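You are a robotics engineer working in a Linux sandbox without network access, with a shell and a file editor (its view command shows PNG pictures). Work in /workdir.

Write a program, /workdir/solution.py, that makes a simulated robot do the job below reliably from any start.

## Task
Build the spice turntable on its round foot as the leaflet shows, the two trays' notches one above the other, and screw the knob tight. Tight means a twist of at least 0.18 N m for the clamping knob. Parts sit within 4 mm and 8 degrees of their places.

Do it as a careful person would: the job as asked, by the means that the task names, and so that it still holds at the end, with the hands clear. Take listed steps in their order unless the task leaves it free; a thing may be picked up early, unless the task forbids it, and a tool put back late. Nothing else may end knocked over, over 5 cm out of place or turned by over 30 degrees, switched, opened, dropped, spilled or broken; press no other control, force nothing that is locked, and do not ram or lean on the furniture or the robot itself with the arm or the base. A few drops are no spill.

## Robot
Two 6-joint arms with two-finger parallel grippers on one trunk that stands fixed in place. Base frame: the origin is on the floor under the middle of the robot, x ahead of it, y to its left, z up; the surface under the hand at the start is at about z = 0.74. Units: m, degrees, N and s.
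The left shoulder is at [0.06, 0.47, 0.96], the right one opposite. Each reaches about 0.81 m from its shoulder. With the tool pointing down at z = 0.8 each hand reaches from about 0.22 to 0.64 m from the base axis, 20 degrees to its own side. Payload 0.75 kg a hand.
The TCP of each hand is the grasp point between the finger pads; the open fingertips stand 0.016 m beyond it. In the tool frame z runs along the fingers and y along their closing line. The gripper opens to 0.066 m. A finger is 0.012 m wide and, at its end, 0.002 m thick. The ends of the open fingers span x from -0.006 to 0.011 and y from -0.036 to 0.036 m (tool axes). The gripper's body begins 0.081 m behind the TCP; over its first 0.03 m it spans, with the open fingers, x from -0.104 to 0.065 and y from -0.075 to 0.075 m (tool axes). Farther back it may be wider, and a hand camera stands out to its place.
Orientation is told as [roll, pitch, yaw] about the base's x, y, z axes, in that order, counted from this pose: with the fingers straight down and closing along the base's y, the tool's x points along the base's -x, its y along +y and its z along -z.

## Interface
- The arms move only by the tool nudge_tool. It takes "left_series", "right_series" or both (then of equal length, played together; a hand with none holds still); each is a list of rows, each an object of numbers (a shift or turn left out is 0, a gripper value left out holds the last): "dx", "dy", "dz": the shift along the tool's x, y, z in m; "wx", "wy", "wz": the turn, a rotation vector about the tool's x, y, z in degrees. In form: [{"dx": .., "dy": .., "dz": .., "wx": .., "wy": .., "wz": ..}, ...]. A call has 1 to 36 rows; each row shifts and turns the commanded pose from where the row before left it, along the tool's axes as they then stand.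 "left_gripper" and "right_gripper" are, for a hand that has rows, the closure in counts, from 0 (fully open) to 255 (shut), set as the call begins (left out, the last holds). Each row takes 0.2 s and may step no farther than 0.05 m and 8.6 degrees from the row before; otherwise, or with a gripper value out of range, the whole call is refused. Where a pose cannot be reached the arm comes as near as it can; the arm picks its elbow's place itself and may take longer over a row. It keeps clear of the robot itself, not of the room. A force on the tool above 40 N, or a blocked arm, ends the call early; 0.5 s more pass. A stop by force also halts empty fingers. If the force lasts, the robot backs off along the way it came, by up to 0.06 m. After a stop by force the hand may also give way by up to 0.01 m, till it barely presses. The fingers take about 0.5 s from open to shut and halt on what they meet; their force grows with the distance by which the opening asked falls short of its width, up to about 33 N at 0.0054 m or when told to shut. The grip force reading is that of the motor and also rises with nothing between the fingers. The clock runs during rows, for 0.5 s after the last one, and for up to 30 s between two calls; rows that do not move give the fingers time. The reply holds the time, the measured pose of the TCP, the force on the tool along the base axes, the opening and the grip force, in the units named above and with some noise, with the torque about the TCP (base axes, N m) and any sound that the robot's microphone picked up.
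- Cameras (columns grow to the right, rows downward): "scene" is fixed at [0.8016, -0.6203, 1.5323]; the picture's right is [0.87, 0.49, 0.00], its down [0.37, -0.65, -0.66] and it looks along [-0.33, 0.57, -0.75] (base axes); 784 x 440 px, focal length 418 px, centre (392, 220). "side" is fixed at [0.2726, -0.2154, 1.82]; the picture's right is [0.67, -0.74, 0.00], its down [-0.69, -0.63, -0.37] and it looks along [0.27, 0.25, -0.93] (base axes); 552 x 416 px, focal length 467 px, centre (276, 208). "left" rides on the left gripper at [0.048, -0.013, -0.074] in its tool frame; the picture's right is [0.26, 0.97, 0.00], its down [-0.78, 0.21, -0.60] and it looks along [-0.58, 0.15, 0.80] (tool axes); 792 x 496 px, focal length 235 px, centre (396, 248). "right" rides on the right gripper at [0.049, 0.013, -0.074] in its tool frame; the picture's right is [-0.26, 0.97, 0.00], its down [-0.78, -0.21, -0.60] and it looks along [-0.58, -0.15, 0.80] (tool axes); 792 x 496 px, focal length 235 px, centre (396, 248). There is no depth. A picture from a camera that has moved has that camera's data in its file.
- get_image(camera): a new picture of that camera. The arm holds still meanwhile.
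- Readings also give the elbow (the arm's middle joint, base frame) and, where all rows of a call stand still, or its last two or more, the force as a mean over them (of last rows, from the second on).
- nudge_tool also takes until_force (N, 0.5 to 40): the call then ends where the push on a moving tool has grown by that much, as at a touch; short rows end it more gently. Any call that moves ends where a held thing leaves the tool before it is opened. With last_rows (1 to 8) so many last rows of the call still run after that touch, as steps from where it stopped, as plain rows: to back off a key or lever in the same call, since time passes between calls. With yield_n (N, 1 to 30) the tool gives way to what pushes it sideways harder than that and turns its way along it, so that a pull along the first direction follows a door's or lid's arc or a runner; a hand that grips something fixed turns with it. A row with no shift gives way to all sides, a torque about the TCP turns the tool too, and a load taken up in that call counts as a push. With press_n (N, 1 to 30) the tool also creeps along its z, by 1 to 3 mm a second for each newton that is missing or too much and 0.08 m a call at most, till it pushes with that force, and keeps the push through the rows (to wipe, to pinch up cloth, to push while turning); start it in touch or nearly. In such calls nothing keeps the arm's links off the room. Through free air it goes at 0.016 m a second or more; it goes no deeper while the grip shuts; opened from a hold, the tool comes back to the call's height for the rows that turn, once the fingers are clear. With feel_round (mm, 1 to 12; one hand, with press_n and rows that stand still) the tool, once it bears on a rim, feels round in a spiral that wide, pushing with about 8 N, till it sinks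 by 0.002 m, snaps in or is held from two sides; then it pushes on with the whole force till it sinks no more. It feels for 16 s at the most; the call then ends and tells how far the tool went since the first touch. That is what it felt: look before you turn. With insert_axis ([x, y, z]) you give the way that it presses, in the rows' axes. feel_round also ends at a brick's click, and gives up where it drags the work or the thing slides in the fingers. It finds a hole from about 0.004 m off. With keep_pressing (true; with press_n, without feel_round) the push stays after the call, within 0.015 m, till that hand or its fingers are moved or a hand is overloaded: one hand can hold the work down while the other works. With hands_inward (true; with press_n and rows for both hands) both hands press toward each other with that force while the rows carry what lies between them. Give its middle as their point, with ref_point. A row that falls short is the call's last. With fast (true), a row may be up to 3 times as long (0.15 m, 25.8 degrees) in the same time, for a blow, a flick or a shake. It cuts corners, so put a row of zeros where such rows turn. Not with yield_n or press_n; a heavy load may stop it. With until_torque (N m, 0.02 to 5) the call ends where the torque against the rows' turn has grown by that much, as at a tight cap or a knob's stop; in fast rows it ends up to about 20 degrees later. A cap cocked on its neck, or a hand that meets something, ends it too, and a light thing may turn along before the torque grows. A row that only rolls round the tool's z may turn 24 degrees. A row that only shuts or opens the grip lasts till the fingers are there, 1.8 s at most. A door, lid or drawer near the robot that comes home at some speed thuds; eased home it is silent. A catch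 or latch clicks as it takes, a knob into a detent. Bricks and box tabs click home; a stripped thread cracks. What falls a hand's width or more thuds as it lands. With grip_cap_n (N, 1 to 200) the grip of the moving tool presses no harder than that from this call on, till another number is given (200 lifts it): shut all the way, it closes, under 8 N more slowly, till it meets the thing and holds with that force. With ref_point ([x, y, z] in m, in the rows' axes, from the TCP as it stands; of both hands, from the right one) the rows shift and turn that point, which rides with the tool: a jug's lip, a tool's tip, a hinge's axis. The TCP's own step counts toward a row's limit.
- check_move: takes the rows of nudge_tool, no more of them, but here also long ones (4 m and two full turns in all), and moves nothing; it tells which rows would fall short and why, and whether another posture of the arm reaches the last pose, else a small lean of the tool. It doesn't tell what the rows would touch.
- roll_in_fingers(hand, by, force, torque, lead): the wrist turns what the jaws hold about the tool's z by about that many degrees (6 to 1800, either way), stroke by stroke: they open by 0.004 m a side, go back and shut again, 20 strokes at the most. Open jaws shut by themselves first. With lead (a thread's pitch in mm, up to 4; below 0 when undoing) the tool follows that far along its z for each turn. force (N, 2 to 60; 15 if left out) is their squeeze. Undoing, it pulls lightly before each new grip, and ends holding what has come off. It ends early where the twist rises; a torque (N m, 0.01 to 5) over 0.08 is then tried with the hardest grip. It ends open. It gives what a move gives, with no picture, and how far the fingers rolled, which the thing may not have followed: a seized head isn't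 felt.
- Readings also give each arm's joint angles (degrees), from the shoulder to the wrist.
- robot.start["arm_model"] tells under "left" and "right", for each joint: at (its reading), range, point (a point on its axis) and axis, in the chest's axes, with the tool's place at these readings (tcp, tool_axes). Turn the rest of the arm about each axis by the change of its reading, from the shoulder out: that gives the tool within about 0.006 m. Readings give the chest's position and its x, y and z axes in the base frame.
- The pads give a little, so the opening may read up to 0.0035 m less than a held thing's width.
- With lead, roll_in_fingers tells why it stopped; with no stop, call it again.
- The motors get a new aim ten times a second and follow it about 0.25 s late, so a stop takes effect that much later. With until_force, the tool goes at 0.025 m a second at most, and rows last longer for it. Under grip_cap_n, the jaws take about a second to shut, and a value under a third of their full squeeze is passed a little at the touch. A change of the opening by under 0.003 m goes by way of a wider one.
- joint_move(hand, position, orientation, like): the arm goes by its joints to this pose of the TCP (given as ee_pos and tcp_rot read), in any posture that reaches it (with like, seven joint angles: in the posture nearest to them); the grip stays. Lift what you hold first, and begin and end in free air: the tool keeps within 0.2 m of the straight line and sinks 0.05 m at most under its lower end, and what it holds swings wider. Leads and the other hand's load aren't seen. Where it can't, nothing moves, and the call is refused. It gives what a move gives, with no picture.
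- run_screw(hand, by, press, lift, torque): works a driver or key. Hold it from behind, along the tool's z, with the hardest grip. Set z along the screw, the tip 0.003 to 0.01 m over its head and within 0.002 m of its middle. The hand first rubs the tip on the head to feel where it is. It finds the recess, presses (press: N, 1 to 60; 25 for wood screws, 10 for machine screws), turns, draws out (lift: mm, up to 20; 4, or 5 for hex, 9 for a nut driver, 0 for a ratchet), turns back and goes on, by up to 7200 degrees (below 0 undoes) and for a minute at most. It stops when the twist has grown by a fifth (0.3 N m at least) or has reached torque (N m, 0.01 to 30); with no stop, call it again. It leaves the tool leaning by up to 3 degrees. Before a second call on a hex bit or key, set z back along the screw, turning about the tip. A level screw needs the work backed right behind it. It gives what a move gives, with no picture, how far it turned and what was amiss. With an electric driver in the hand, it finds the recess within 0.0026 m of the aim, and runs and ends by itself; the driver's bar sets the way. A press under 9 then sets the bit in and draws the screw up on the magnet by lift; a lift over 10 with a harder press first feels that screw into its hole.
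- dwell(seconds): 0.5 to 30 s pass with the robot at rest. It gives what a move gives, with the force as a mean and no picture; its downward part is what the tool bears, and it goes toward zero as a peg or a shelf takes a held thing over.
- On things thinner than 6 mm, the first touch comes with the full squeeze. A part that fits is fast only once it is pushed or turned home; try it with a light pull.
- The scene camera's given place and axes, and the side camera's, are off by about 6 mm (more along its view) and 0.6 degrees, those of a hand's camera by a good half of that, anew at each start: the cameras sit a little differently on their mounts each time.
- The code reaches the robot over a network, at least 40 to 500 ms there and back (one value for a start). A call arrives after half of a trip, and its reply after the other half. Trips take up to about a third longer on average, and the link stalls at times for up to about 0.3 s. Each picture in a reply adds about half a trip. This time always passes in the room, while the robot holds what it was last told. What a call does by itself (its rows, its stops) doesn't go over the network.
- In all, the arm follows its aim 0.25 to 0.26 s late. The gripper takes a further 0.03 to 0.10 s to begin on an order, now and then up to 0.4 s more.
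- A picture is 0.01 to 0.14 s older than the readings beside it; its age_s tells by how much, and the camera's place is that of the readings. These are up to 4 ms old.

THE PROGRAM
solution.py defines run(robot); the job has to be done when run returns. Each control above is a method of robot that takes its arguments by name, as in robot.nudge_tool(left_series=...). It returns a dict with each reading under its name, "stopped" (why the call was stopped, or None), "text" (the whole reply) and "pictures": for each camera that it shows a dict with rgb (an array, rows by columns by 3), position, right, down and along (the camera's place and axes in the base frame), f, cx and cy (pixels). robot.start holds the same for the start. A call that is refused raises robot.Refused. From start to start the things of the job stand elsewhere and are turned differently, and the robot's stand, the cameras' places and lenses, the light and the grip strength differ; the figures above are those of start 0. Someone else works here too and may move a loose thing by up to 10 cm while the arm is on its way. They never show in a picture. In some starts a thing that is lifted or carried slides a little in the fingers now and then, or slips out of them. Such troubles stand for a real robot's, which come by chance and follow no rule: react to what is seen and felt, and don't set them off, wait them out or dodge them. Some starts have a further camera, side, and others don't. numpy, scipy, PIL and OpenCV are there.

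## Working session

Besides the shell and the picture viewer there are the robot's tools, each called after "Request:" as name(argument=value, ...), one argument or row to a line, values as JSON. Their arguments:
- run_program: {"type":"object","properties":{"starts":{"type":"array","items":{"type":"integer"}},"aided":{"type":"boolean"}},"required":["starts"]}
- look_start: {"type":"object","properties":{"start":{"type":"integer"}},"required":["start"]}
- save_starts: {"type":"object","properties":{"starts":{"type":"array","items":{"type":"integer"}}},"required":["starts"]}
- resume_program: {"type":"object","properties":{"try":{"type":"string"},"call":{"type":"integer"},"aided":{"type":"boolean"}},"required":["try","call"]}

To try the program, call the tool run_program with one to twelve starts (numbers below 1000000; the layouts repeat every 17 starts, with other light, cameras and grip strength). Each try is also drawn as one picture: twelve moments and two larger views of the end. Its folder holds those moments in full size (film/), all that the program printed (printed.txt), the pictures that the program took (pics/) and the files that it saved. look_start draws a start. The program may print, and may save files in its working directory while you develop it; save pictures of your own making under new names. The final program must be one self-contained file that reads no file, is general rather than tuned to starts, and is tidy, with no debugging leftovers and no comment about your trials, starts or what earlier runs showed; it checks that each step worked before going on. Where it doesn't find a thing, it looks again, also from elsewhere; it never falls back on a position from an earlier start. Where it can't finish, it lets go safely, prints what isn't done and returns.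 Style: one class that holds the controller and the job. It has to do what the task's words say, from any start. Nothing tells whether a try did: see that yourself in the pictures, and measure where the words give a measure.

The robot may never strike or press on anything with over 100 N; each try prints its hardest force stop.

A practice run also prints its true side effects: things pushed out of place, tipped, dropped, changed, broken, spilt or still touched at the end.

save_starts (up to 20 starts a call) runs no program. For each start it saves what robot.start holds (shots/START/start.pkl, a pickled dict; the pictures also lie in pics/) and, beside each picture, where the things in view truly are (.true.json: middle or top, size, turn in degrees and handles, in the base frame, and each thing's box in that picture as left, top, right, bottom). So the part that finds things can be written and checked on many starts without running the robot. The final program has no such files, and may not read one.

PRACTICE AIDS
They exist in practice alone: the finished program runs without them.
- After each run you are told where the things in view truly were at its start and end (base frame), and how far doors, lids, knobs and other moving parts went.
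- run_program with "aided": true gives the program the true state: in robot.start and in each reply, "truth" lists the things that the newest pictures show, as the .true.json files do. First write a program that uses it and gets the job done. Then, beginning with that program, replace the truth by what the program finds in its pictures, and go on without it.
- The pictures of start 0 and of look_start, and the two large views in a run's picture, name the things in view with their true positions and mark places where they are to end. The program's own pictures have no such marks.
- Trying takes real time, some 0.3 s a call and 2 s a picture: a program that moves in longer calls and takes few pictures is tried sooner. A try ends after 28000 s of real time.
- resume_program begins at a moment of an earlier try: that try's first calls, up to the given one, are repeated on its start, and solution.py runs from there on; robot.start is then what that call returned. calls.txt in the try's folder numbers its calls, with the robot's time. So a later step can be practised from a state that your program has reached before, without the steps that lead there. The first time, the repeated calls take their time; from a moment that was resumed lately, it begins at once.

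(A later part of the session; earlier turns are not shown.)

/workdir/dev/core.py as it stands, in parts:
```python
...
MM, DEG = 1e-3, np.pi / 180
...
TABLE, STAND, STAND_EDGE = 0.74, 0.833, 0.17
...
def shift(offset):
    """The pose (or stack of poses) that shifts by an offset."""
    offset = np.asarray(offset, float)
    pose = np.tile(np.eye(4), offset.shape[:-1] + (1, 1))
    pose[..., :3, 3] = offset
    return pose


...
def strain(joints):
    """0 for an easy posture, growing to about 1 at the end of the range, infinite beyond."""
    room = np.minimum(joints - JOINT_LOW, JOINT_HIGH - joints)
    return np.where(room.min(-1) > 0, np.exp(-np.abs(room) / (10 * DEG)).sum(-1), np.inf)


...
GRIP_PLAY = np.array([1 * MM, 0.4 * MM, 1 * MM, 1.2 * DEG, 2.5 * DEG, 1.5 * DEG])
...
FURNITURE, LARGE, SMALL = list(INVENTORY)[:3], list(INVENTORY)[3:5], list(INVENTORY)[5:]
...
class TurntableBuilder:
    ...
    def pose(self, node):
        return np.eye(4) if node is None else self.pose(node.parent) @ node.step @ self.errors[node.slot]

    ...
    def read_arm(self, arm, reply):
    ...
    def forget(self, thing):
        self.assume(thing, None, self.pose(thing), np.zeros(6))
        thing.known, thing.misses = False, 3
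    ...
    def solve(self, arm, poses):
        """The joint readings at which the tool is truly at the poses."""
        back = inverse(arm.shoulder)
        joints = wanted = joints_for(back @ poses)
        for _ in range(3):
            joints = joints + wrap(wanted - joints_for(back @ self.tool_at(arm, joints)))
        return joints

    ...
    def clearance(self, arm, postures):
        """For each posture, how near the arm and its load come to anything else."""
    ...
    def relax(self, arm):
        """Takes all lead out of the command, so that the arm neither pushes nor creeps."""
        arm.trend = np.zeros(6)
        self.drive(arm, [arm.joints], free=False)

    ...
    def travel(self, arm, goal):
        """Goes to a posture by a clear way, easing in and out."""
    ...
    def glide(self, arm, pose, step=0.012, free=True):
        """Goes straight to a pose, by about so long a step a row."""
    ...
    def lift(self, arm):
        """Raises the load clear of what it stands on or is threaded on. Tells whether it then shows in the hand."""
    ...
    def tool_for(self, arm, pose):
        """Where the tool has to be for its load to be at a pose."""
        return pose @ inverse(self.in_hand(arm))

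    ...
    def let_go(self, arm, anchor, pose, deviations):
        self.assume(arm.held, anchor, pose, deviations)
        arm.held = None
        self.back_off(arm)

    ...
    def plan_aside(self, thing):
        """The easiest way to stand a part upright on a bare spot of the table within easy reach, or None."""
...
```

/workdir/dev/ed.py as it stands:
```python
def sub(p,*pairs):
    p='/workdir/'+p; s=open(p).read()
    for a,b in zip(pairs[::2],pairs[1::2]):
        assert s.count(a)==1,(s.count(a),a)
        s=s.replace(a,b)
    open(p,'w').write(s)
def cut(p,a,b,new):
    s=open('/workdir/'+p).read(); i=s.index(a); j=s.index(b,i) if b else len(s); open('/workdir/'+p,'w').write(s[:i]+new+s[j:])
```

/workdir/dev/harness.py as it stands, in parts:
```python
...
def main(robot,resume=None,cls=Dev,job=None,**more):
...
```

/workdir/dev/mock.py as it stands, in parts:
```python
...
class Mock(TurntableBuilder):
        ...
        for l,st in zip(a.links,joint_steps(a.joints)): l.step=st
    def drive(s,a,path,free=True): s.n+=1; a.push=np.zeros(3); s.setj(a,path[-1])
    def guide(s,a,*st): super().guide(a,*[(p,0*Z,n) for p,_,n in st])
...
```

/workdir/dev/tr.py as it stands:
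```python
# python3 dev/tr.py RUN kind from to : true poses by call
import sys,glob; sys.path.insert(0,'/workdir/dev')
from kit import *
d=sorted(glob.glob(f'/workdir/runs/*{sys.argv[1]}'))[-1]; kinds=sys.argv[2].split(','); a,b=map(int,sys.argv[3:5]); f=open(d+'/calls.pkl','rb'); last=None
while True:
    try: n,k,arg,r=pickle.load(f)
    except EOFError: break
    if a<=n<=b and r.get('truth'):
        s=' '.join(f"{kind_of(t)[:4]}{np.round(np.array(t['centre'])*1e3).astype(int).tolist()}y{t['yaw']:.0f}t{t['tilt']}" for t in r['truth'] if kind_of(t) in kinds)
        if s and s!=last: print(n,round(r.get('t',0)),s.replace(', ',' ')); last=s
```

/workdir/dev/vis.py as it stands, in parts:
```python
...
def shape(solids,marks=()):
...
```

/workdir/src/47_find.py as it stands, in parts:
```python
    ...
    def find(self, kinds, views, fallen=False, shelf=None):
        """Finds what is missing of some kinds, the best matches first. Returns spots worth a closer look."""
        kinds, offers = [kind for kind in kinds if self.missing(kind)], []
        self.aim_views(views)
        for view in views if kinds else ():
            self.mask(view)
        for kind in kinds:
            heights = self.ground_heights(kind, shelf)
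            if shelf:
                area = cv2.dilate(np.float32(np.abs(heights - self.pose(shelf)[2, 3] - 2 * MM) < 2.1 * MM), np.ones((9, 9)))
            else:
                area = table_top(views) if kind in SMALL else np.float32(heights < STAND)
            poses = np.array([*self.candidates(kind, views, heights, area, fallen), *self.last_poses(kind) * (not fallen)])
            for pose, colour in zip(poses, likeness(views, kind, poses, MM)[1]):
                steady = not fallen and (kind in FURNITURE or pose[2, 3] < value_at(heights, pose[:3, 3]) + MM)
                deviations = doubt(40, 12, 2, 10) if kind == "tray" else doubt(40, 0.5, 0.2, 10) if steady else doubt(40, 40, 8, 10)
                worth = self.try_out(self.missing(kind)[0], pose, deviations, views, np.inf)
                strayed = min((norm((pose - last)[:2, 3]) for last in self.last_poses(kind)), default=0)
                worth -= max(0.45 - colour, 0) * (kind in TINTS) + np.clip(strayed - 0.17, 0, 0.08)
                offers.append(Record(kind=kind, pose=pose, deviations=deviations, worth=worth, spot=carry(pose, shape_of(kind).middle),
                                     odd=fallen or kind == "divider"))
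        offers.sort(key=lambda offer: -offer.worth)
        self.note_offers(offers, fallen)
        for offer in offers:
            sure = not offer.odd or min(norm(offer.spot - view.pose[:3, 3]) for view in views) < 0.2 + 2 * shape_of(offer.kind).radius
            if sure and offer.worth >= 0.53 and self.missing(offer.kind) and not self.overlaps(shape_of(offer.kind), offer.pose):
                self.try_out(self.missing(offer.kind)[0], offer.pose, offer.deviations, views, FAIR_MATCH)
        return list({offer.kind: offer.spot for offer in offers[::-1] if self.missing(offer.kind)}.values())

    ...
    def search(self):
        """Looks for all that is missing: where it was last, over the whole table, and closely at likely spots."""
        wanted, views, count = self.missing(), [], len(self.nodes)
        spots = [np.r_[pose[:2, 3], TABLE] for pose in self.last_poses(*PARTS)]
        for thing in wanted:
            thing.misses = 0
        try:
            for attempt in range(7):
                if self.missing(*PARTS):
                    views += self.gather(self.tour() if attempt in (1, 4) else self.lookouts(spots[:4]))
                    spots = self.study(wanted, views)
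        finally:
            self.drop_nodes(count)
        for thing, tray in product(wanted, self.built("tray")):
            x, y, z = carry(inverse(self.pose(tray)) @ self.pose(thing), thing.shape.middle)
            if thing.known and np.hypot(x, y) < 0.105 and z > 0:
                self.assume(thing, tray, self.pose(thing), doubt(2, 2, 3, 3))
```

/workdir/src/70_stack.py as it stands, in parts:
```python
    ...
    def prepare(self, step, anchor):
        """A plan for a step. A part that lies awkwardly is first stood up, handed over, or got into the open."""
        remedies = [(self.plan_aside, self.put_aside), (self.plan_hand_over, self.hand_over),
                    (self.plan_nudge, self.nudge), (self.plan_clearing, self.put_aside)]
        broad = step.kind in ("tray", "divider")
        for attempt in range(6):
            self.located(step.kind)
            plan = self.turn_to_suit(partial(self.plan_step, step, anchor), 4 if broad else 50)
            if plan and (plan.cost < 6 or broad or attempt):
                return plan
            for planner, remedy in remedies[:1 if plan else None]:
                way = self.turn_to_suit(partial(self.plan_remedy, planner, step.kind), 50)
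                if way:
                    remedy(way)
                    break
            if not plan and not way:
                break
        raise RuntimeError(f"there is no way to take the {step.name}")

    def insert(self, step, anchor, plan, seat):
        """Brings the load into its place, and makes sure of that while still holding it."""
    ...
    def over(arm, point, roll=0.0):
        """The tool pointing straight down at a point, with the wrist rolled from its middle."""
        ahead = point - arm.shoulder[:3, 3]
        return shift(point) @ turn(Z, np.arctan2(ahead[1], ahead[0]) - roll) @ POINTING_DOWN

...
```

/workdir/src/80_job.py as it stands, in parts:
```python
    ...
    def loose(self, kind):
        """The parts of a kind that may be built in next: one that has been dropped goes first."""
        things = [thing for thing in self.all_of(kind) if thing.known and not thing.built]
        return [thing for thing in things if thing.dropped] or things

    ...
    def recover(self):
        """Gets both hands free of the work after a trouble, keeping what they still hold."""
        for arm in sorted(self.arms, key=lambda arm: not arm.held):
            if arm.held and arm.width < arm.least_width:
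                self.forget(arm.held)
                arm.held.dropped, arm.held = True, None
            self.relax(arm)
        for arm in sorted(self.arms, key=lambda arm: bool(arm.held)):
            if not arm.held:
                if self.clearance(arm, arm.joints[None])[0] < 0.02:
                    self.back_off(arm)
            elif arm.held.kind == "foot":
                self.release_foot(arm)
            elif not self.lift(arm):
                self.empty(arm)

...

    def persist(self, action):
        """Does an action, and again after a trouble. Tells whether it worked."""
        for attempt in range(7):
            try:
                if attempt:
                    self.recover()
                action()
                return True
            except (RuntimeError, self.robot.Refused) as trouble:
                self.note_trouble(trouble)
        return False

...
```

```bash
cd /workdir && export OMP_NUM_THREADS=1 && python3 - <<'E'
import sys; sys.path.insert(0,'dev')
from ed import *
sub('src/47_find.py','offer.worth >= 0.53 and','offer.worth >= (0.47 if offer.kind in FURNITURE else 0.53) and')
cut('src/80_job.py','            elif not self.lift(arm):','    def persist','''            else:
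                arm.held.misses += 1
                if not self.lift(arm) or arm.held.misses >= 3:
                    self.empty(arm)

    def empty(self, arm):
        """Sets the load down by touch, since it may hang lower than it seems."""
        thing, plan = arm.held, self.plan_aside(arm.held)
        if plan:
            tool = self.tool_for(arm, plan.goal)
        else:
            spots = product(np.arange(0.03, 0.3, 0.015), (0.3, 0.36), np.arange(0.2, 0.5, 0.05))
            tools = np.array([self.over(arm, (x, y * arm.side, TABLE + z)) for z, x, y in spots])
            postures = self.solve(arm, tools)
            tool = tools[np.argmax(np.isfinite(strain(postures)) & (self.clearance(arm, postures) > 0.008))]
        way = shift(np.outer(np.arange(0, 0.02 + thing.shape.radius, 0.008)[::-1], Z)) @ tool
        way = way[np.isfinite(strain(self.solve(arm, way))).argmax():]
        self.travel(arm, self.solve(arm, way[0]))
        for tool in way:
            self.glide(arm, tool, free=False)
            if (self.pose(arm.hand) - tool)[2, 3] > 6 * MM:
                break
        self.relax(arm)
        self.let_go(arm, None, self.pose(thing), GRIP_PLAY)
        self.forget(thing)

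''')
sub('src/80_job.py','''        for tool in way:
            self.glide(arm, tool, free=False)
''','''        self.glide(arm, way[0])
        for tool in way[1:]:
            self.glide(arm, tool, free=False)
''','for attempt in range(7):','for attempt in range(9):','except (RuntimeError, self.robot.Refused)','except (RuntimeError, ValueError, IndexError, self.robot.Refused)')
sub('src/70_stack.py','''                break
        raise RuntimeError(f"there is no way''','''                break
        for thing in self.loose(step.kind):
            thing.misses += 3
        raise RuntimeError(f"there is no way''')
sub('dev/mock.py',"    def drive(s","    def read_arm(s,a,r): super().read_arm(a,r)\n    def drive(s")
E
./build.sh; (python3 dev/mock.py 0 1 2 3 4 5 6 7 8 > /tmp/a.txt 2>&1 & python3 dev/mock.py 9 10 11 12 13 14 15 16 > /tmp/b.txt 2>&1; wait; cat /tmp/a.txt /tmp/b.txt) | cut -c1-420
```

```text
== 0 (0.03, ['pole', 'tube', 'bearing'], 38, -30) ASIDE:polL0.4/35 (0.03, ['tube', 'bearing'], 38, -30) ASIDE:tubL0.4/30 (0.03, ['bearing'], 38, -30) ASIDE:beaR1.0/15 (0.03, [], 38, -30) fooL8.9/50 beaR1.6/10 polL0.4/25 
  noway 0.025 [-24. -11.  38. -34.  55.  83.] [ 25. -12.  47. -24.  68. 127.] [30. 30. 30. 30. 27. 12.  6.  0. -4. -3.  4. 15.] [ 0.3  -0.2   0.96]
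supR1.5/50 traL2.1/30 divL0.9/25 divR0.6/25 tubL0.3/30 supL0.5/30 SPIN80:supL0.2/20 traR0.8/30 divR0.4/20 divL0.6/15 colL1.0/20 SPIN120:colR0.5/20 knoR1.0/10 brace ('right', np.float64(1.0)) | calls 476 43 s
== 1 (-0.03, ['bearing', 'collar'], 5, 0) ASIDE:beaL0.9/15 (-0.03, ['collar'], 5, 0) ASIDE:colR1.3/25 (-0.03, [], 5, 0) fooL1.5/25 beaL1.6/10 polR0.2/35 supL1.6/50 traR1.6/30 divL1.4/30 divR0.6/25 tubL0.3/30 supR0.8/35 traL1.5/25 divR0.5/20 divL3.5/-30 colR1.2/20 SPIN40:colL0.4/20 knoL1.9/10 brace ('left', np.float64(0.7)) | calls 451 23 s
== 2 (-0.03, ['collar'], 30, 15) ASIDE:colR1.2/25 (-0.03, [], 30, 15) fooR5.2/45 beaL1.7/10 polL5.4/70 supL1.7/50 traR2.3/40 divR0.6/25 divR0.6/25 tubL0.3/30 supR0.2/30 SPIN80:supL0.2/20 traL4.8/-45 divL0.5/25 divL1.0/25 colR1.2/20 knoR0.5/5 brace ('left', np.float64(1.7)) | calls 419 23 s
== 3 (-0.03, ['bearing', 'collar'], 52, -15) ASIDE:beaL0.9/15 (-0.03, ['collar'], 52, -15) ASIDE:colR1.6/25 (-0.03, [], 52, -15) fooL6.9/45 beaL1.6/10 polR0.3/35 supR1.6/50 traL2.2/40 divR0.6/25 divR0.6/25 tubL0.3/30 supL0.3/30 traR0.8/30 divL1.9/25 divL1.1/25 colR1.1/20 knoR0.5/5 brace ('left', np.float64(2.0)) | calls 433 24 s
== 4 (-0.03, ['support', 'bearing'], 29, 0) ASIDE:supL0.6/30 (-0.03, ['bearing'], 29, 0) ASIDE:beaR1.3/20 (-0.03, [], 29, 0) fooL3.7/35 beaR1.5/10 polR0.3/40 supL1.5/50 traL2.2/40 divR0.6/25 divR0.6/25 tubL0.3/30 supL0.3/30 traR0.8/30 divL1.9/35 divL1.0/25 colR1.1/20 knoR0.5/5 brace ('left', np.float64(1.7)) | calls 430 14 s
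== 5 (0.03, ['support'], 8, 0) ASIDE:supR0.7/30 (0.03, [], 8, 0) fooL2.9/35 beaL1.5/10 polR0.2/35 supL1.5/50 traL2.0/40 divR0.6/30 divR0.7/30 tubL0.3/30 supR0.3/25 traR1.1/25 divL0.7/15 divL0.7/15 colR1.1/20 SPIN160:colL0.5/20 knoL0.6/-10 brace ('right', np.float64(0.8)) | calls 424 26 s
== 6 (-0.03, [], 6, 0) fooL1.1/20 beaL1.6/10 polR0.1/35 supR2.5/35 traL2.4/30 divR0.6/25 divR0.6/25 tubL0.4/30 supL0.7/35 traR1.6/35 divL2.1/35 divL1.3/20 colR1.1/20 knoR1.6/20 brace ('left', np.float64(0.9)) | calls 383 18 s
== 7 (0.06, ['knob'], 43, -30) ASIDE:knoL1.3/-10 (0.06, [], 43, -30) fooL7.2/45 beaL1.7/10 polR0.2/35 supL1.5/50 traR1.9/30 divR0.6/25 divR0.6/25 tubL0.5/30 supR0.5/30 traL0.7/30 divL0.5/15 divL0.5/20 colR1.3/25 SPIN160:colL0.4/20 knoL0.5/0 brace ('right', np.float64(0.9)) | calls 427 22 s
== 8 (-0.03, [], 2, 0) fooL1.1/15 beaL1.5/10 polL0.4/40 supR1.5/50 traL2.4/40 divL0.7/25 divR0.8/25 tubL0.3/30 supL0.2/30 traR1.3/35 divR0.5/20 divL0.5/20 colR1.9/35 SPIN120:colR0.3/20 knoR0.6/-10 brace ('left', np.float64(0.7)) | calls 393 26 s
== 9 (-0.03, ['bearing'], 21, 0) ASIDE:beaL1.1/15 (-0.03, [], 21, 0) fooL4.2/35 beaL1.6/10 polR0.4/40 supL1.5/50 traL1.7/30 divL1.0/25 divR0.6/25 tubL0.3/30 SPIN-80:tubR0.4/20 supR1.3/35 traR1.0/25 divR0.4/20 divL0.5/15 colR0.9/25 SPIN120:colR0.4/20 knoR0.6/5 brace ('left', np.float64(0.7)) | calls 438 34 s
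== 10 (0.06, ['support'], 17, 0) ASIDE:supR1.1/25 (0.06, [], 17, 0) fooL5.4/25 beaL1.5/10 polR0.3/35 supL1.7/50 traL2.0/30 divR0.6/30 divR0.7/30 tubL0.6/30 supR0.4/30 traR1.8/20 divL0.6/15 divL0.6/15 colR1.1/25 SPIN160:colL0.4/20 knoR1.3/15 brace ('right', np.float64(0.9)) | calls 426 19 s
== 11 (-0.03, ['bearing', 'knob'], 17, 0) ASIDE:knoR0.7/0 (-0.03, ['bearing'], 17, 0) ASIDE:beaL0.8/15 (-0.03, [], 17, 0) fooL3.1/30 beaL1.6/10 polL1.1/50 supR1.5/50 traL2.5/40 divL0.8/25 divR0.6/25 tubL1.7/-50 supL0.2/30 SPIN-40:polR0.6/20 traR1.0/35 divR0.4/20 divL0.5/15 colR1.0/20 SPIN160:colR0.4/20 knoR0.5/5 brace ('left', np.float64(0.7)) | calls 452 34 s
== 12 (0.03, ['bearing'], 19, -15) ASIDE:beaL1.2/15 (0.03, [], 19, -15) fooL6.0/40 beaL1.6/10 polR0.2/35 supL1.5/50 traL2.1/40 divR0.6/25 divR0.6/25 tubL2.7/55 supR0.2/30 traR1.1/25 divL0.5/20 divL0.5/20 colR1.3/20 SPIN160:colL0.5/20 knoR4.4/50 brace ('right', np.float64(0.7)) | calls 430 18 s
== 13 (-0.03, ['support', 'collar'], 49, -15) ASIDE:supL0.7/25 (-0.03, ['collar'], 49, -15) ASIDE:colL1.8/20 (-0.03, [], 49, -15) fooL6.8/45 beaL1.6/10 polR0.2/30 supL1.5/50 traR1.8/40 divL0.9/25 divR0.6/25 tubL0.4/30 supL0.3/25 SPIN80:supR0.2/20 traL0.7/30 divR0.4/20 divL1.0/25 colL1.3/25 knoR2.1/25 brace ('left', np.float64(0.9)) | calls 451 20 s
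== 14 (0.03, [], 4, 0) fooL3.1/15 beaL1.5/10 polL5.6/75 supL1.7/50 traL2.0/40 divR0.6/25 divR0.6/25 tubL0.5/30 supR0.7/30 traR1.5/25 divL0.6/15 divL0.6/20 colR1.2/20 SPIN160:colL0.4/20 knoR3.4/30 brace ('right', np.float64(0.8)) | calls 401 24 s
== 15 (-0.03, ['knob'], 2, 0) ASIDE:knoR0.9/0 (-0.03, [], 2, 0) fooL1.3/20 ASIDE:beaL4.0/40 beaL1.7/10 polR0.3/40 supL2.0/50 traL1.6/30 divL1.2/25 divR0.6/30 tubL0.3/30 supR1.2/20 traR1.1/25 divR0.5/20 SPIN40:traR0.3/20 divL1.6/20 colR1.1/20 knoR0.5/5 brace ('left', np.float64(0.7)) | calls 438 30 s
== 16 (0.03, ['knob'], 1, 0) ASIDE:knoL1.1/0 (0.03, [], 1, 0) fooL1.3/20 beaL2.1/10 polR3.6/70 supL2.1/30 traL2.0/40 divR0.6/30 divR0.7/30 tubL1.1/40 supR0.3/30 traR2.0/25 divL0.6/15 divL0.6/15 colR1.1/20 SPIN160:colL0.4/20 knoL0.5/5 brace ('right', np.float64(0.9)) | calls 418 27 s
```

```bash
cd /workdir && cat > solution.py <<'E'
import sys;sys.path.insert(0,'/workdir/dev')
from harness import *
def run(robot): main(robot,most_troubles=14)
E
```

```text
(no output)
```

Request:
run_program(
  starts=[51,36,37,58,64,65],
  aided=true,
)

```text
start 51: the program ran to its end; ended at 1253 s after 678 calls; force stops 0; side effects: none; picture: runs/037_start51/film.png
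truly, at the start (base frame, m): turntable foot middle [0.634, 0.018, 0.763], turned 6.0 degrees; ball bearing middle [0.418, 0.02, 0.748], turned 94.0 degrees; turntable pole middle [0.501, 0.046, 0.855], turned 167.0 degrees; tray support middle [0.645, 0.173, 0.753], turned -138.0 degrees; tray divider middle [0.453, 0.408, 0.771], turned 6.0 degrees; tray divider middle [0.447, 0.463, 0.771], turned 6.0 degrees; turntable tray middle [0.62, 0.4, 0.765], turned -84.0 degrees; spacer tube middle [0.539, 0.139, 0.77], turned -105.0 degrees; tray support middle [0.437, -0.204, 0.765], turned -176.0 degrees; tray divider middle [0.48, -0.285, 0.771], turned 0.0 degrees; tray divider middle [0.48, -0.34, 0.771], turned 0.0 degrees; turntable tray middle [0.645, -0.26, 0.765], turned 180.0 degrees; top collar middle [0.457, 0.152, 0.748], turned -17.0 degrees; clamping knob middle [0.52, -0.117, 0.764], turned -94.0 degrees; parts board middle [0.574, 0.36, 0.754], turned -84.0 degrees
truly, at the end (base frame, m): turntable foot middle [0.306, 0.015, 0.763], turned -5.0 degrees; ball bearing middle [0.306, 0.015, 0.788], turned -35.0 degrees; turntable pole middle [0.306, 0.015, 0.877], turned -129.0 degrees; tray support middle [0.307, 0.015, 0.925], turned 141.0 degrees; tray divider middle [0.344, 0.06, 0.851], turned -130.0 degrees; tray divider middle [0.342, 0.063, 0.961], turned -126.0 degrees; turntable tray middle [0.306, 0.015, 0.841], turned -40.0 degrees; spacer tube middle [0.306, 0.016, 0.882], turned 51.0 degrees; tray support middle [0.306, 0.015, 0.815], turned -40.0 degrees; tray divider middle [0.261, 0.052, 0.851], turned -40.0 degrees; tray divider middle [0.26, 0.049, 0.961], turned 144.0 degrees; turntable tray middle [0.306, 0.015, 0.951],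 turned -36.0 degrees; top collar middle [0.306, 0.015, 0.97], turned -38.0 degrees; clamping knob middle [0.306, 0.015, 0.99], turned -119.0 degrees; parts board middle [0.574, 0.36, 0.754], turned -84.0 degrees; parts board middle [0.595, -0.225, 0.764], turned -90.0 degrees

start 36: the program ran to its end; ended at 1046 s after 499 calls; force stops 0; side effects: none; picture: runs/037_start36/film.png
truly, at the start (base frame, m): turntable foot middle [0.607, -0.018, 0.763], turned 167.0 degrees; ball bearing middle [0.554, 0.125, 0.754], turned -115.0 degrees; turntable pole middle [0.759, 0.095, 0.855], turned 110.0 degrees; tray support middle [0.44, 0.315, 0.753], turned -106.0 degrees; tray divider middle [0.53, 0.355, 0.771], turned 0.0 degrees; tray divider middle [0.53, 0.41, 0.771], turned 0.0 degrees; turntable tray middle [0.767, 0.399, 0.765], turned -101.0 degrees; spacer tube middle [0.433, 0.24, 0.77], turned 102.0 degrees; tray support middle [0.429, -0.361, 0.753], turned -171.0 degrees; tray divider middle [0.53, -0.335, 0.771], turned 0.0 degrees; tray divider middle [0.53, -0.39, 0.771], turned 0.0 degrees; turntable tray middle [0.695, -0.31, 0.765], turned -180.0 degrees; top collar middle [0.42, -0.054, 0.748], turned -91.0 degrees; clamping knob middle [0.551, -0.463, 0.752], turned 161.0 degrees; parts board middle [0.645, 0.295, 0.754], turned -90.0 degrees
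truly, at the end (base frame, m): turntable foot middle [0.305, -0.025, 0.763], turned -177.0 degrees; turntable pole middle [0.305, -0.025, 0.877], turned 17.0 degrees; tray divider middle [0.53, 0.355, 0.771], turned 0.0 degrees; tray divider middle [0.53, 0.41, 0.771], turned 0.0 degrees; turntable tray middle [0.815, 0.369, 0.765], turned -102.0 degrees; spacer tube middle [0.305, -0.026, 0.882], turned -164.0 degrees; tray support middle [0.305, -0.026, 0.925], turned -74.0 degrees; tray divider middle [0.248, -0.042, 0.851], turned 17.0 degrees; tray divider middle [0.324, -0.084, 0.851], turned 107.0 degrees; turntable tray middle [0.305, -0.025, 0.841], turned 107.0 degrees; top collar middle [0.31, -0.258, 0.748], turned -60.0 degrees; clamping knob middle [0.551, -0.463, 0.752], turned 161.0 degrees; parts board middle [0.645, 0.295, 0.754], turned -90.0 degrees; parts board middle [0.644, -0.275, 0.764], turned -90.0 degrees

start 37: the program ran to its end; ended at 1290 s after 722 calls; force stops 0; side effects: none; picture: runs/037_start37/film.png
truly, at the start (base frame, m): turntable foot middle [0.655, 0.047, 0.763], turned 34.0 degrees; ball bearing middle [0.387, -0.002, 0.748], turned -59.0 degrees; turntable pole middle [0.603, -0.089, 0.867], turned 157.0 degrees; tray support middle [0.61, 0.206, 0.765], turned 8.0 degrees; tray divider middle [0.462, 0.418, 0.771], turned -2.0 degrees; tray divider middle [0.464, 0.473, 0.771], turned -2.0 degrees; turntable tray middle [0.626, 0.387, 0.765], turned -92.0 degrees; spacer tube middle [0.454, 0.175, 0.77], turned 89.0 degrees; tray support middle [0.475, -0.41, 0.753], turned 39.0 degrees; tray divider middle [0.468, -0.286, 0.771], turned 0.0 degrees; tray divider middle [0.468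, -0.341, 0.771], turned 0.0 degrees; turntable tray middle [0.668, -0.311, 0.765], turned 160.0 degrees; top collar middle [0.424, 0.076, 0.748], turned -135.0 degrees; clamping knob middle [0.377, -0.316, 0.752], turned 99.0 degrees; parts board middle [0.574, 0.354, 0.754], turned -92.0 degrees; parts board middle [0.582, -0.226, 0.764], turned -90.0 degrees
truly, at the end (base frame, m): turntable foot middle [0.301, -0.028, 0.763], turned -1.0 degrees; ball bearing middle [0.301, -0.029, 0.788], turned 90.0 degrees; turntable pole middle [0.301, -0.029, 0.877], turned -168.0 degrees; tray support middle [0.301, -0.029, 0.925], turned -76.0 degrees; tray divider middle [0.316, -0.086, 0.961], turned -75.0 degrees; tray divider middle [0.244, -0.045, 0.961], turned -165.0 degrees; turntable tray middle [0.301, -0.029, 0.841], turned 102.0 degrees; spacer tube middle [0.301, -0.029, 0.882], turned 102.0 degrees; tray support middle [0.301, -0.028, 0.815], turned -78.0 degrees; tray divider middle [0.241, -0.041, 0.851], turned 12.0 degrees; tray divider middle [0.313, -0.087, 0.851], turned 102.0 degrees; turntable tray middle [0.301, -0.029, 0.951], turned 105.0 degrees; top collar middle [0.301, -0.029, 0.97], turned 12.0 degrees; clamping knob middle [0.301, -0.029, 0.99], turned -7.0 degrees; parts board middle [0.574, 0.354, 0.754], turned -92.0 degrees; parts board middle [0.582, -0.226, 0.764], turned -90.0 degrees

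start 58: the program ran to its end; ended at 1235 s after 688 calls; force stops 0; side effects: none; picture: runs/037_start58/film.png
truly, at the start (base frame, m): turntable foot middle [0.661, 0.06, 0.763], turned 43.0 degrees; ball bearing middle [0.603, 0.217, 0.76], turned -121.0 degrees; turntable pole middle [0.488, -0.133, 0.867], turned -162.0 degrees; tray support middle [0.383, 0.202, 0.753], turned -51.0 degrees; tray divider middle [0.48, 0.405, 0.771], turned 0.0 degrees; tray divider middle [0.48, 0.46, 0.771], turned 0.0 degrees; turntable tray middle [0.645, 0.38, 0.765], turned -90.0 degrees; spacer tube middle [0.677, 0.213, 0.782], turned -160.0 degrees; tray support middle [0.402, -0.173, 0.753], turned 173.0 degrees; tray divider middle [0.48, -0.285, 0.771], turned 0.0 degrees; tray divider middle [0.48, -0.34, 0.771], turned 0.0 degrees; turntable tray middle [0.668, -0.371, 0.766], turned 74.0 degrees; top collar middle [0.419, -0.054, 0.748], turned -10.0 degrees; clamping knob middle [0.435, 0.006, 0.752], turned 71.0 degrees; parts board middle [0.595, -0.225, 0.764], turned -90.0 degrees; parts board middle [0.595, 0.345, 0.754], turned -90.0 degrees
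truly, at the end (base frame, m): turntable foot middle [0.309, 0.027, 0.763], turned 43.0 degrees; ball bearing middle [0.309, 0.028, 0.788], turned 165.0 degrees; turntable pole middle [0.31, 0.028, 0.877], turned 110.0 degrees; tray support middle [0.31, 0.027, 0.815], turned -159.0 degrees; tray divider middle [0.363, 0.048, 0.851], turned -158.0 degrees; tray divider middle [0.362, 0.049, 0.961], turned -157.0 degrees; turntable tray middle [0.31, 0.027, 0.951], turned -67.0 degrees; spacer tube middle [0.31, 0.028, 0.882], turned 21.0 degrees; tray support middle [0.31, 0.027, 0.925], turned 22.0 degrees; tray divider middle [0.287, 0.084, 0.851], turned -69.0 degrees; tray divider middle [0.287, 0.082, 0.961], turned -67.0 degrees; turntable tray middle [0.31, 0.027, 0.841], turned -69.0 degrees; top collar middle [0.31, 0.028, 0.97], turned -161.0 degrees; clamping knob middle [0.31, 0.028, 0.99], turned 107.0 degrees; parts board middle [0.595, 0.346, 0.754], turned -90.0 degrees; parts board middle [0.595, -0.225, 0.764], turned -90.0 degrees

start 64: the program ran to its end; ended at 1128 s after 720 calls; force stops 0; side effects: none; picture: runs/037_start64/film.png
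truly, at the start (base frame, m): turntable foot middle [0.671, 0.07, 0.763], turned 79.0 degrees; ball bearing middle [0.408, 0.266, 0.748], turned -160.0 degrees; turntable pole middle [0.527, -0.122, 0.867], turned 124.0 degrees; tray support middle [0.414, 0.151, 0.753], turned 171.0 degrees; tray divider middle [0.48, 0.405, 0.771], turned 0.0 degrees; tray divider middle [0.48, 0.46, 0.771], turned 0.0 degrees; turntable tray middle [0.645, 0.38, 0.765], turned -90.0 degrees; spacer tube middle [0.581, 0.202, 0.782], turned -97.0 degrees; tray support middle [0.433, 0.015, 0.753], turned 4.0 degrees; tray divider middle [0.48, -0.285, 0.771], turned 0.0 degrees; tray divider middle [0.48, -0.34, 0.771], turned 0.0 degrees; turntable tray middle [0.722, -0.343, 0.765], turned -74.0 degrees; top collar middle [0.486, 0.101, 0.748], turned -59.0 degrees; clamping knob middle [0.645, -0.15, 0.764], turned -140.0 degrees; parts board middle [0.595, 0.345, 0.754], turned -90.0 degrees; parts board middle [0.595, -0.225, 0.764], turned -90.0 degrees
truly, at the end (base frame, m): turntable foot middle [0.296, -0.033, 0.763], turned 59.0 degrees; ball bearing middle [0.296, -0.033, 0.788], turned 121.0 degrees; turntable pole middle [0.296, -0.033, 0.877], turned -90.0 degrees; tray support middle [0.296, -0.033, 0.815], turned 87.0 degrees; tray divider middle [0.235, -0.03, 0.851], turned -3.0 degrees; tray divider middle [0.3, -0.092, 0.961], turned -87.0 degrees; turntable tray middle [0.296, -0.033, 0.951], turned 94.0 degrees; spacer tube middle [0.296, -0.033, 0.882], turned -92.0 degrees; tray support middle [0.296, -0.033, 0.925], turned 3.0 degrees; tray divider middle [0.293, -0.093, 0.851], turned 87.0 degrees; tray divider middle [0.237, -0.037, 0.961],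 turned 4.0 degrees; turntable tray middle [0.296, -0.033, 0.841], turned 87.0 degrees; top collar middle [0.296, -0.033, 0.97], turned 92.0 degrees; clamping knob middle [0.296, -0.033, 0.99], turned -132.0 degrees; parts board middle [0.595, 0.343, 0.754], turned -90.0 degrees; parts board middle [0.595, -0.225, 0.764], turned -90.0 degrees

start 65: the program ran to its end; ended at 1228 s after 649 calls; force stops 0; side effects: none; picture: runs/037_start65/film.png
truly, at the start (base frame, m): turntable foot middle [0.482, 0.081, 0.763], turned 5.0 degrees; ball bearing middle [0.475, 0.363, 0.76], turned 61.0 degrees; turntable pole middle [0.71, 0.012, 0.855], turned -163.0 degrees; tray support middle [0.575, 0.232, 0.765], turned 124.0 degrees; tray divider middle [0.467, 0.411, 0.771], turned 3.0 degrees; tray divider middle [0.465, 0.466, 0.771], turned 3.0 degrees; turntable tray middle [0.633, 0.394, 0.765], turned -87.0 degrees; spacer tube middle [0.672, 0.235, 0.782], turned 111.0 degrees; tray support middle [0.458, -0.059, 0.759], turned -130.0 degrees; tray divider middle [0.48, -0.285, 0.771], turned 0.0 degrees; tray divider middle [0.48, -0.34, 0.771], turned 0.0 degrees; turntable tray middle [0.645, -0.26, 0.765], turned 180.0 degrees; top collar middle [0.396, -0.306, 0.748], turned -155.0 degrees; clamping knob middle [0.634, -0.06, 0.754], turned -120.0 degrees; parts board middle [0.595, -0.225, 0.764], turned -90.0 degrees; parts board middle [0.585, 0.356, 0.754], turned -87.0 degrees
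truly, at the end (base frame, m): turntable foot middle [0.301, 0.023, 0.763], turned 0.0 degrees; ball bearing middle [0.301, 0.023, 0.788], turned 61.0 degrees; turntable pole middle [0.302, 0.023, 0.877], turned -81.0 degrees; tray support middle [0.302, 0.023, 0.815], turned -84.0 degrees; tray divider middle [0.359, 0.036, 0.961], turned 13.0 degrees; tray divider middle [0.289, 0.082, 0.961], turned 103.0 degrees; turntable tray middle [0.302, 0.023, 0.841], turned -84.0 degrees; spacer tube middle [0.302, 0.023, 0.882], turned -173.0 degrees; tray support middle [0.302, 0.023, 0.925], turned 12.0 degrees; tray divider middle [0.361, 0.029, 0.851], turned -174.0 degrees; tray divider middle [0.296, 0.083, 0.851], turned -84.0 degrees; turntable tray middle [0.302, 0.023, 0.951], turned -77.0 degrees; top collar middle [0.302, 0.023, 0.97], turned 99.0 degrees; clamping knob middle [0.302, 0.023, 0.99], turned -110.0 degrees; parts board middle [0.585, 0.354, 0.754], turned -87.0 degrees; parts board middle [0.595, -0.225, 0.764], turned -90.0 degrees
```

```bash
cd /workdir; W=230 ./g 037 '###|!!|Not done|=== real|Error|## lean|nudge |hand over'
```

```text
--- 037_start36
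[127 299s] ### TROUBLE the bearing is not seen in the hand ['install', 'pick']
 !! 128 nudge_tool stopped in row 1 (left hand): the held thing left the tool; the commanded pose is now the measured one []
[128 303s] ### TROUBLE the left arm was stopped in row 1 (left hand): the held thing left the tool; the commanded pose is now the measured one ['recover', 'relax', 'drive', 'drive', 'play', 'play', 'send', 'send']
 !! 347 nudge_tool stopped in row 10 (left hand): the held thing left the tool; the commanded pose is now the measured one []
[347 711s] ### TROUBLE the left arm was stopped in row 10 (left hand): the held thing left the tool; the commanded pose is now the measured one ['install', 'insert', 'thread', 'bring_over', 'bring_over', 'travel', 'drive', 'drive'
[414 839s] ## nudge tray left [0.67 0.48 0.77 0.73 0.44 0.77]
[431 876s] ### TROUBLE there is no way to take the upper tray ['install', 'prepare']
[439 895s] ### TROUBLE there is no way to take the upper tray ['install', 'prepare']
[447 914s] ### TROUBLE there is no way to take the upper tray ['install', 'prepare']
[455 933s] ### TROUBLE there is no way to take the upper tray ['install', 'prepare']
[463 952s] ### TROUBLE there is no way to take the upper tray ['install', 'prepare']
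[471 971s] ### TROUBLE there is no way to take the upper tray ['install', 'prepare']
[479 990s] ### TROUBLE there is no way to take the upper tray ['install', 'prepare']
[487 1008s] ### TROUBLE there is no way to take the upper tray ['install', 'prepare']
[495 1027s] ### TROUBLE there is no way to take the upper tray ['install', 'prepare']
Not done: upper tray, third divider, fourth divider, collar, turning the notch to a hand, knob, tightening the knob, straightening the pole
=== real 976 cpu 197
--- 037_start37
 !! 110 nudge_tool None ["left hand out of reach, approached as far as the arm can: row 3 (row 3: the arm would meet the robot's body; short by 0.006 m and 1.0 degrees)"]
[111 251s] ### TROUBLE the left arm has fallen short ['bring_foot', 'drag', 'guide', 'drive', 'drive', 'play', 'play', 'send', 'send']
 !! 439 nudge_tool stopped in row 17 (left hand): the held thing left the tool; the commanded pose is now the measured one ['heard: thud']
[439 812s] ### TROUBLE the left arm was stopped in row 17 (left hand): the held thing left the tool; the commanded pose is now the measured one ['install', 'insert', 'slot_in', 'bring_over', 'bring_over', 'travel', 'drive', 'drive
[448 824s] ## hand over divider 5.8
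[720 1277s] ## lean [0.06 -1.54 0] pole[0 -1 877]y-168.0t0 knob[0 -1 990]y-7.0t0
=== real 1615 cpu 198
--- 037_start51
[676 1241s] ## lean [0.35 0.68 0] pole[0 0 877]y-129.0t0 knob[0 0 990]y-119.0t0
=== real 1561 cpu 164
--- 037_start58
[38 100s] ### TROUBLE the knob is not seen in the hand ['bring_foot', 'put_aside', 'put_aside', 'pick']
 !! 39 nudge_tool stopped in row 1 (left hand): the held thing left the tool; the commanded pose is now the measured one []
[39 104s] ### TROUBLE the left arm was stopped in row 1 (left hand): the held thing left the tool; the commanded pose is now the measured one ['recover', 'relax', 'drive', 'drive', 'play', 'play', 'send', 'send']
[110 232s] ### TROUBLE the foot has not come to its site ['bring_foot']
[686 1220s] ## lean [0.16 0.01 0] pole[1 1 877]y110.0t0 knob[1 1 990]y107.0t0
=== real 1536 cpu 163
--- 037_start64
[52 145s] ### TROUBLE the left hand has met something ['bring_foot', 'put_aside', 'put_aside', 'settle']
[56 149s] ### TROUBLE the foot is out of reach ['bring_foot']
[60 154s] ### TROUBLE the foot is out of reach ['bring_foot']
[718 1118s] ## lean [-0.8 -0.98 0] pole[0 0 877]y-90.0t0 knob[0 0 990]y-132.0t0
=== real 1415 cpu 182
--- 037_start65
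[646 1211s] ## lean [0.29 1.46 0] pole[1 0 877]y-81.0t0 knob[1 0 990]y-110.0t0
=== real 1585 cpu 200
```

```bash
cd /workdir && ./l 037_start36 118 135 | grep -v offer; ./l 037_start36 338 432 | grep "#"; python3 dev/tr.py 037_start36 tray 344 432 | awk 'NR<6||NR%8==0'; ./l 037_start58 30 42
```

```text
[118] look left 5 divi25 supp41
[118] fit bearing 79 [78] [-0.1 0.1 -0 -0 -0 -0.3]
[119] move l 4 by [10.2 -4.3 -40.1] err [1.2 -0.5 0.4] 0.2 F [-1.6 1.8 0.7] w 66.0
[120] look left 5 divi26
[120] fit bearing 67 [67] [0.1 0.1 -0 0 0 -0.3]
[121] move l 1 by [-2.1 1 0.5] err [1.1 0.6 -0.1] 0.2 F [1.2 -1.6 -2.3] w 66.0
[122] move l 3 by [1.4 4 -29.5] err [0.4 0.4 1.2] 0.3 F [0.1 -0.6 -0.1] w 66.0
[124] move l 4 by [0 -0 30] err [1.7 0.3 -0.1] 0.3 F [-0.6 -0.3 -1.9] w 43.4
[125] look left 2 
[125] fit bearing 20 [9] [0 0 0 0 0 0]
[126] look left 2 
[127] look right 12 supp41
[127] fit bearing 0 [14, 5] [0 0 0 0 0 0]
[127] # lifted bearing False e31 T 180
[127] ### TROUBLE the bearing is not seen in the hand ['install', 'pick']
 !! 128 nudge_tool stopped in row 1 (left hand): the held thing left the tool; the commanded pose is now the measured one []
[128] ### TROUBLE the left arm was stopped in row 1 (left hand): the held thing left the tool; the commanded pose is now the measured one ['recover', 'relax', 'drive', 'd
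[129] push l 1 by [-0 -0 0] err [0.5 -0.8 2] 0.3 F [2.9 -2.9 -1.4] w 0.0
[130] push r 1 by [0 -0 0] err [0.1 -0 0] 0.1 F [1.5 1.1 -0.3] w 66.0
[131] move l 26 by [-2.1 1.5 53.5] err [-0.9 2 3.2] 0.6 F [-0.8 -0.8 -2.4] w 0.0
[134] move l 13 by [-1 -3.3 -4.1] err [-0.1 -1 0.4] 0.3 F [-1.3 -0.5 0.2] w 66.0
[346] # lifted tube True e3t1 T 1
[347] ### TROUBLE the left arm was stopped in row 10 (left hand): the held thing left the tool; the commanded pose is now the measured one ['install', 'insert', 'thread',
[356] ## study 1111 tube:e3t90T91
[356] # take tube left cost 0.8 lean 40 drop 0.0 [0.52 0.21 0.77]
[366] # lifted tube True e3t90 T 90
[376] # lined tube vision error [0.3 0.7 0.5 3.1]
[385] ## seat tube tube[0 -1 882]y-164.0t180
[385] # take support right cost 0.2 lean 30 drop 0.0 [0.43 -0.37 0.74]
[397] # lifted support True e3 T 0
[405] # lined support vision error [-0.2 0.8 -1.1 0.1]
[414] ## seat upper support supp[0 0 815]y-163.0t0 supp[0 -1 925]y-74.0t0
[414] ## nudge tray left [0.67 0.48 0.77 0.73 0.44 0.77]
[431] ## study 1111 tray:e3t6T6
[431] ### TROUBLE there is no way to take the upper tray ['install', 'prepare']
344 704 tray[767 399 765]y-101t0 tray[305 -25 841]y109t1
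364 746 tray[767 399 765]y-100t0 tray[305 -25 841]y109t1
377 771 tray[767 399 765]y-100t0 tray[305 -25 841]y108t2
378 776 tray[767 399 765]y-100t0 tray[305 -25 841]y108t1
379 778 tray[767 399 765]y-100t0 tray[305 -25 841]y107t1
[30] move l 4 by [6.9 -9.6 -41.5] err [0.5 0.2 1.7] 0.7 F [-3.2 4.5 0.7] w 63.0
[31] look left 8 tray34
[31] fit knob 86 [86] [0.1 0 -0 0 -0 -0.3]
[32] move l 1 by [-0.6 -1.2 -1.7] err [0.3 0.6 1] 0.3 F [4.8 -4.7 -0.9] w 63.0
[33] move l 3 by [0.4 -5.8 -30.6] err [0.3 0.3 0.6] 0.2 F [-3.5 3.7 0.7] w 63.0
[35] move l 4 by [-0 -0 30] err [0.3 -0.1 -0.2] 0.2 F [0 0.9 -0.9] w 31.0
[36] look left 5 supp23 left10
[36] fit knob 14 [9] [0 0 0 0 0 0]
[37] look left 5 supp25 foot32 left11
[38] look right 10 bear26
[38] fit knob 17 [8, 11] [0 0 0 0 0 0]
[38] # lifted knob False e38 T 0
[38] ### TROUBLE the knob is not seen in the hand ['bring_foot', 'put_aside', 'put_aside', 'pick']
 !! 39 nudge_tool stopped in row 1 (left hand): the held thing left the tool; the commanded pose is now the measured one []
[39] ### TROUBLE the left arm was stopped in row 1 (left hand): the held thing left the tool; the commanded pose is now the measured one ['recover', 'relax', 'drive', 'dr
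[40] push l 1 by [-0 -0 -0] err [-0.8 0.4 3.9] 0.1 F [1.7 -2.1 -2] w 0.0
[41] push r 1 by [0 -0 0] err [0.6 0.1 0] 0.2 F [0.2 0.3 0.3] w 66.0
[42] move l 33 by [-6 36.1 41.5] err [-1.4 0.9 11.4] 0.9 F [3.2 -2.6 -0.2] w 0.0
```

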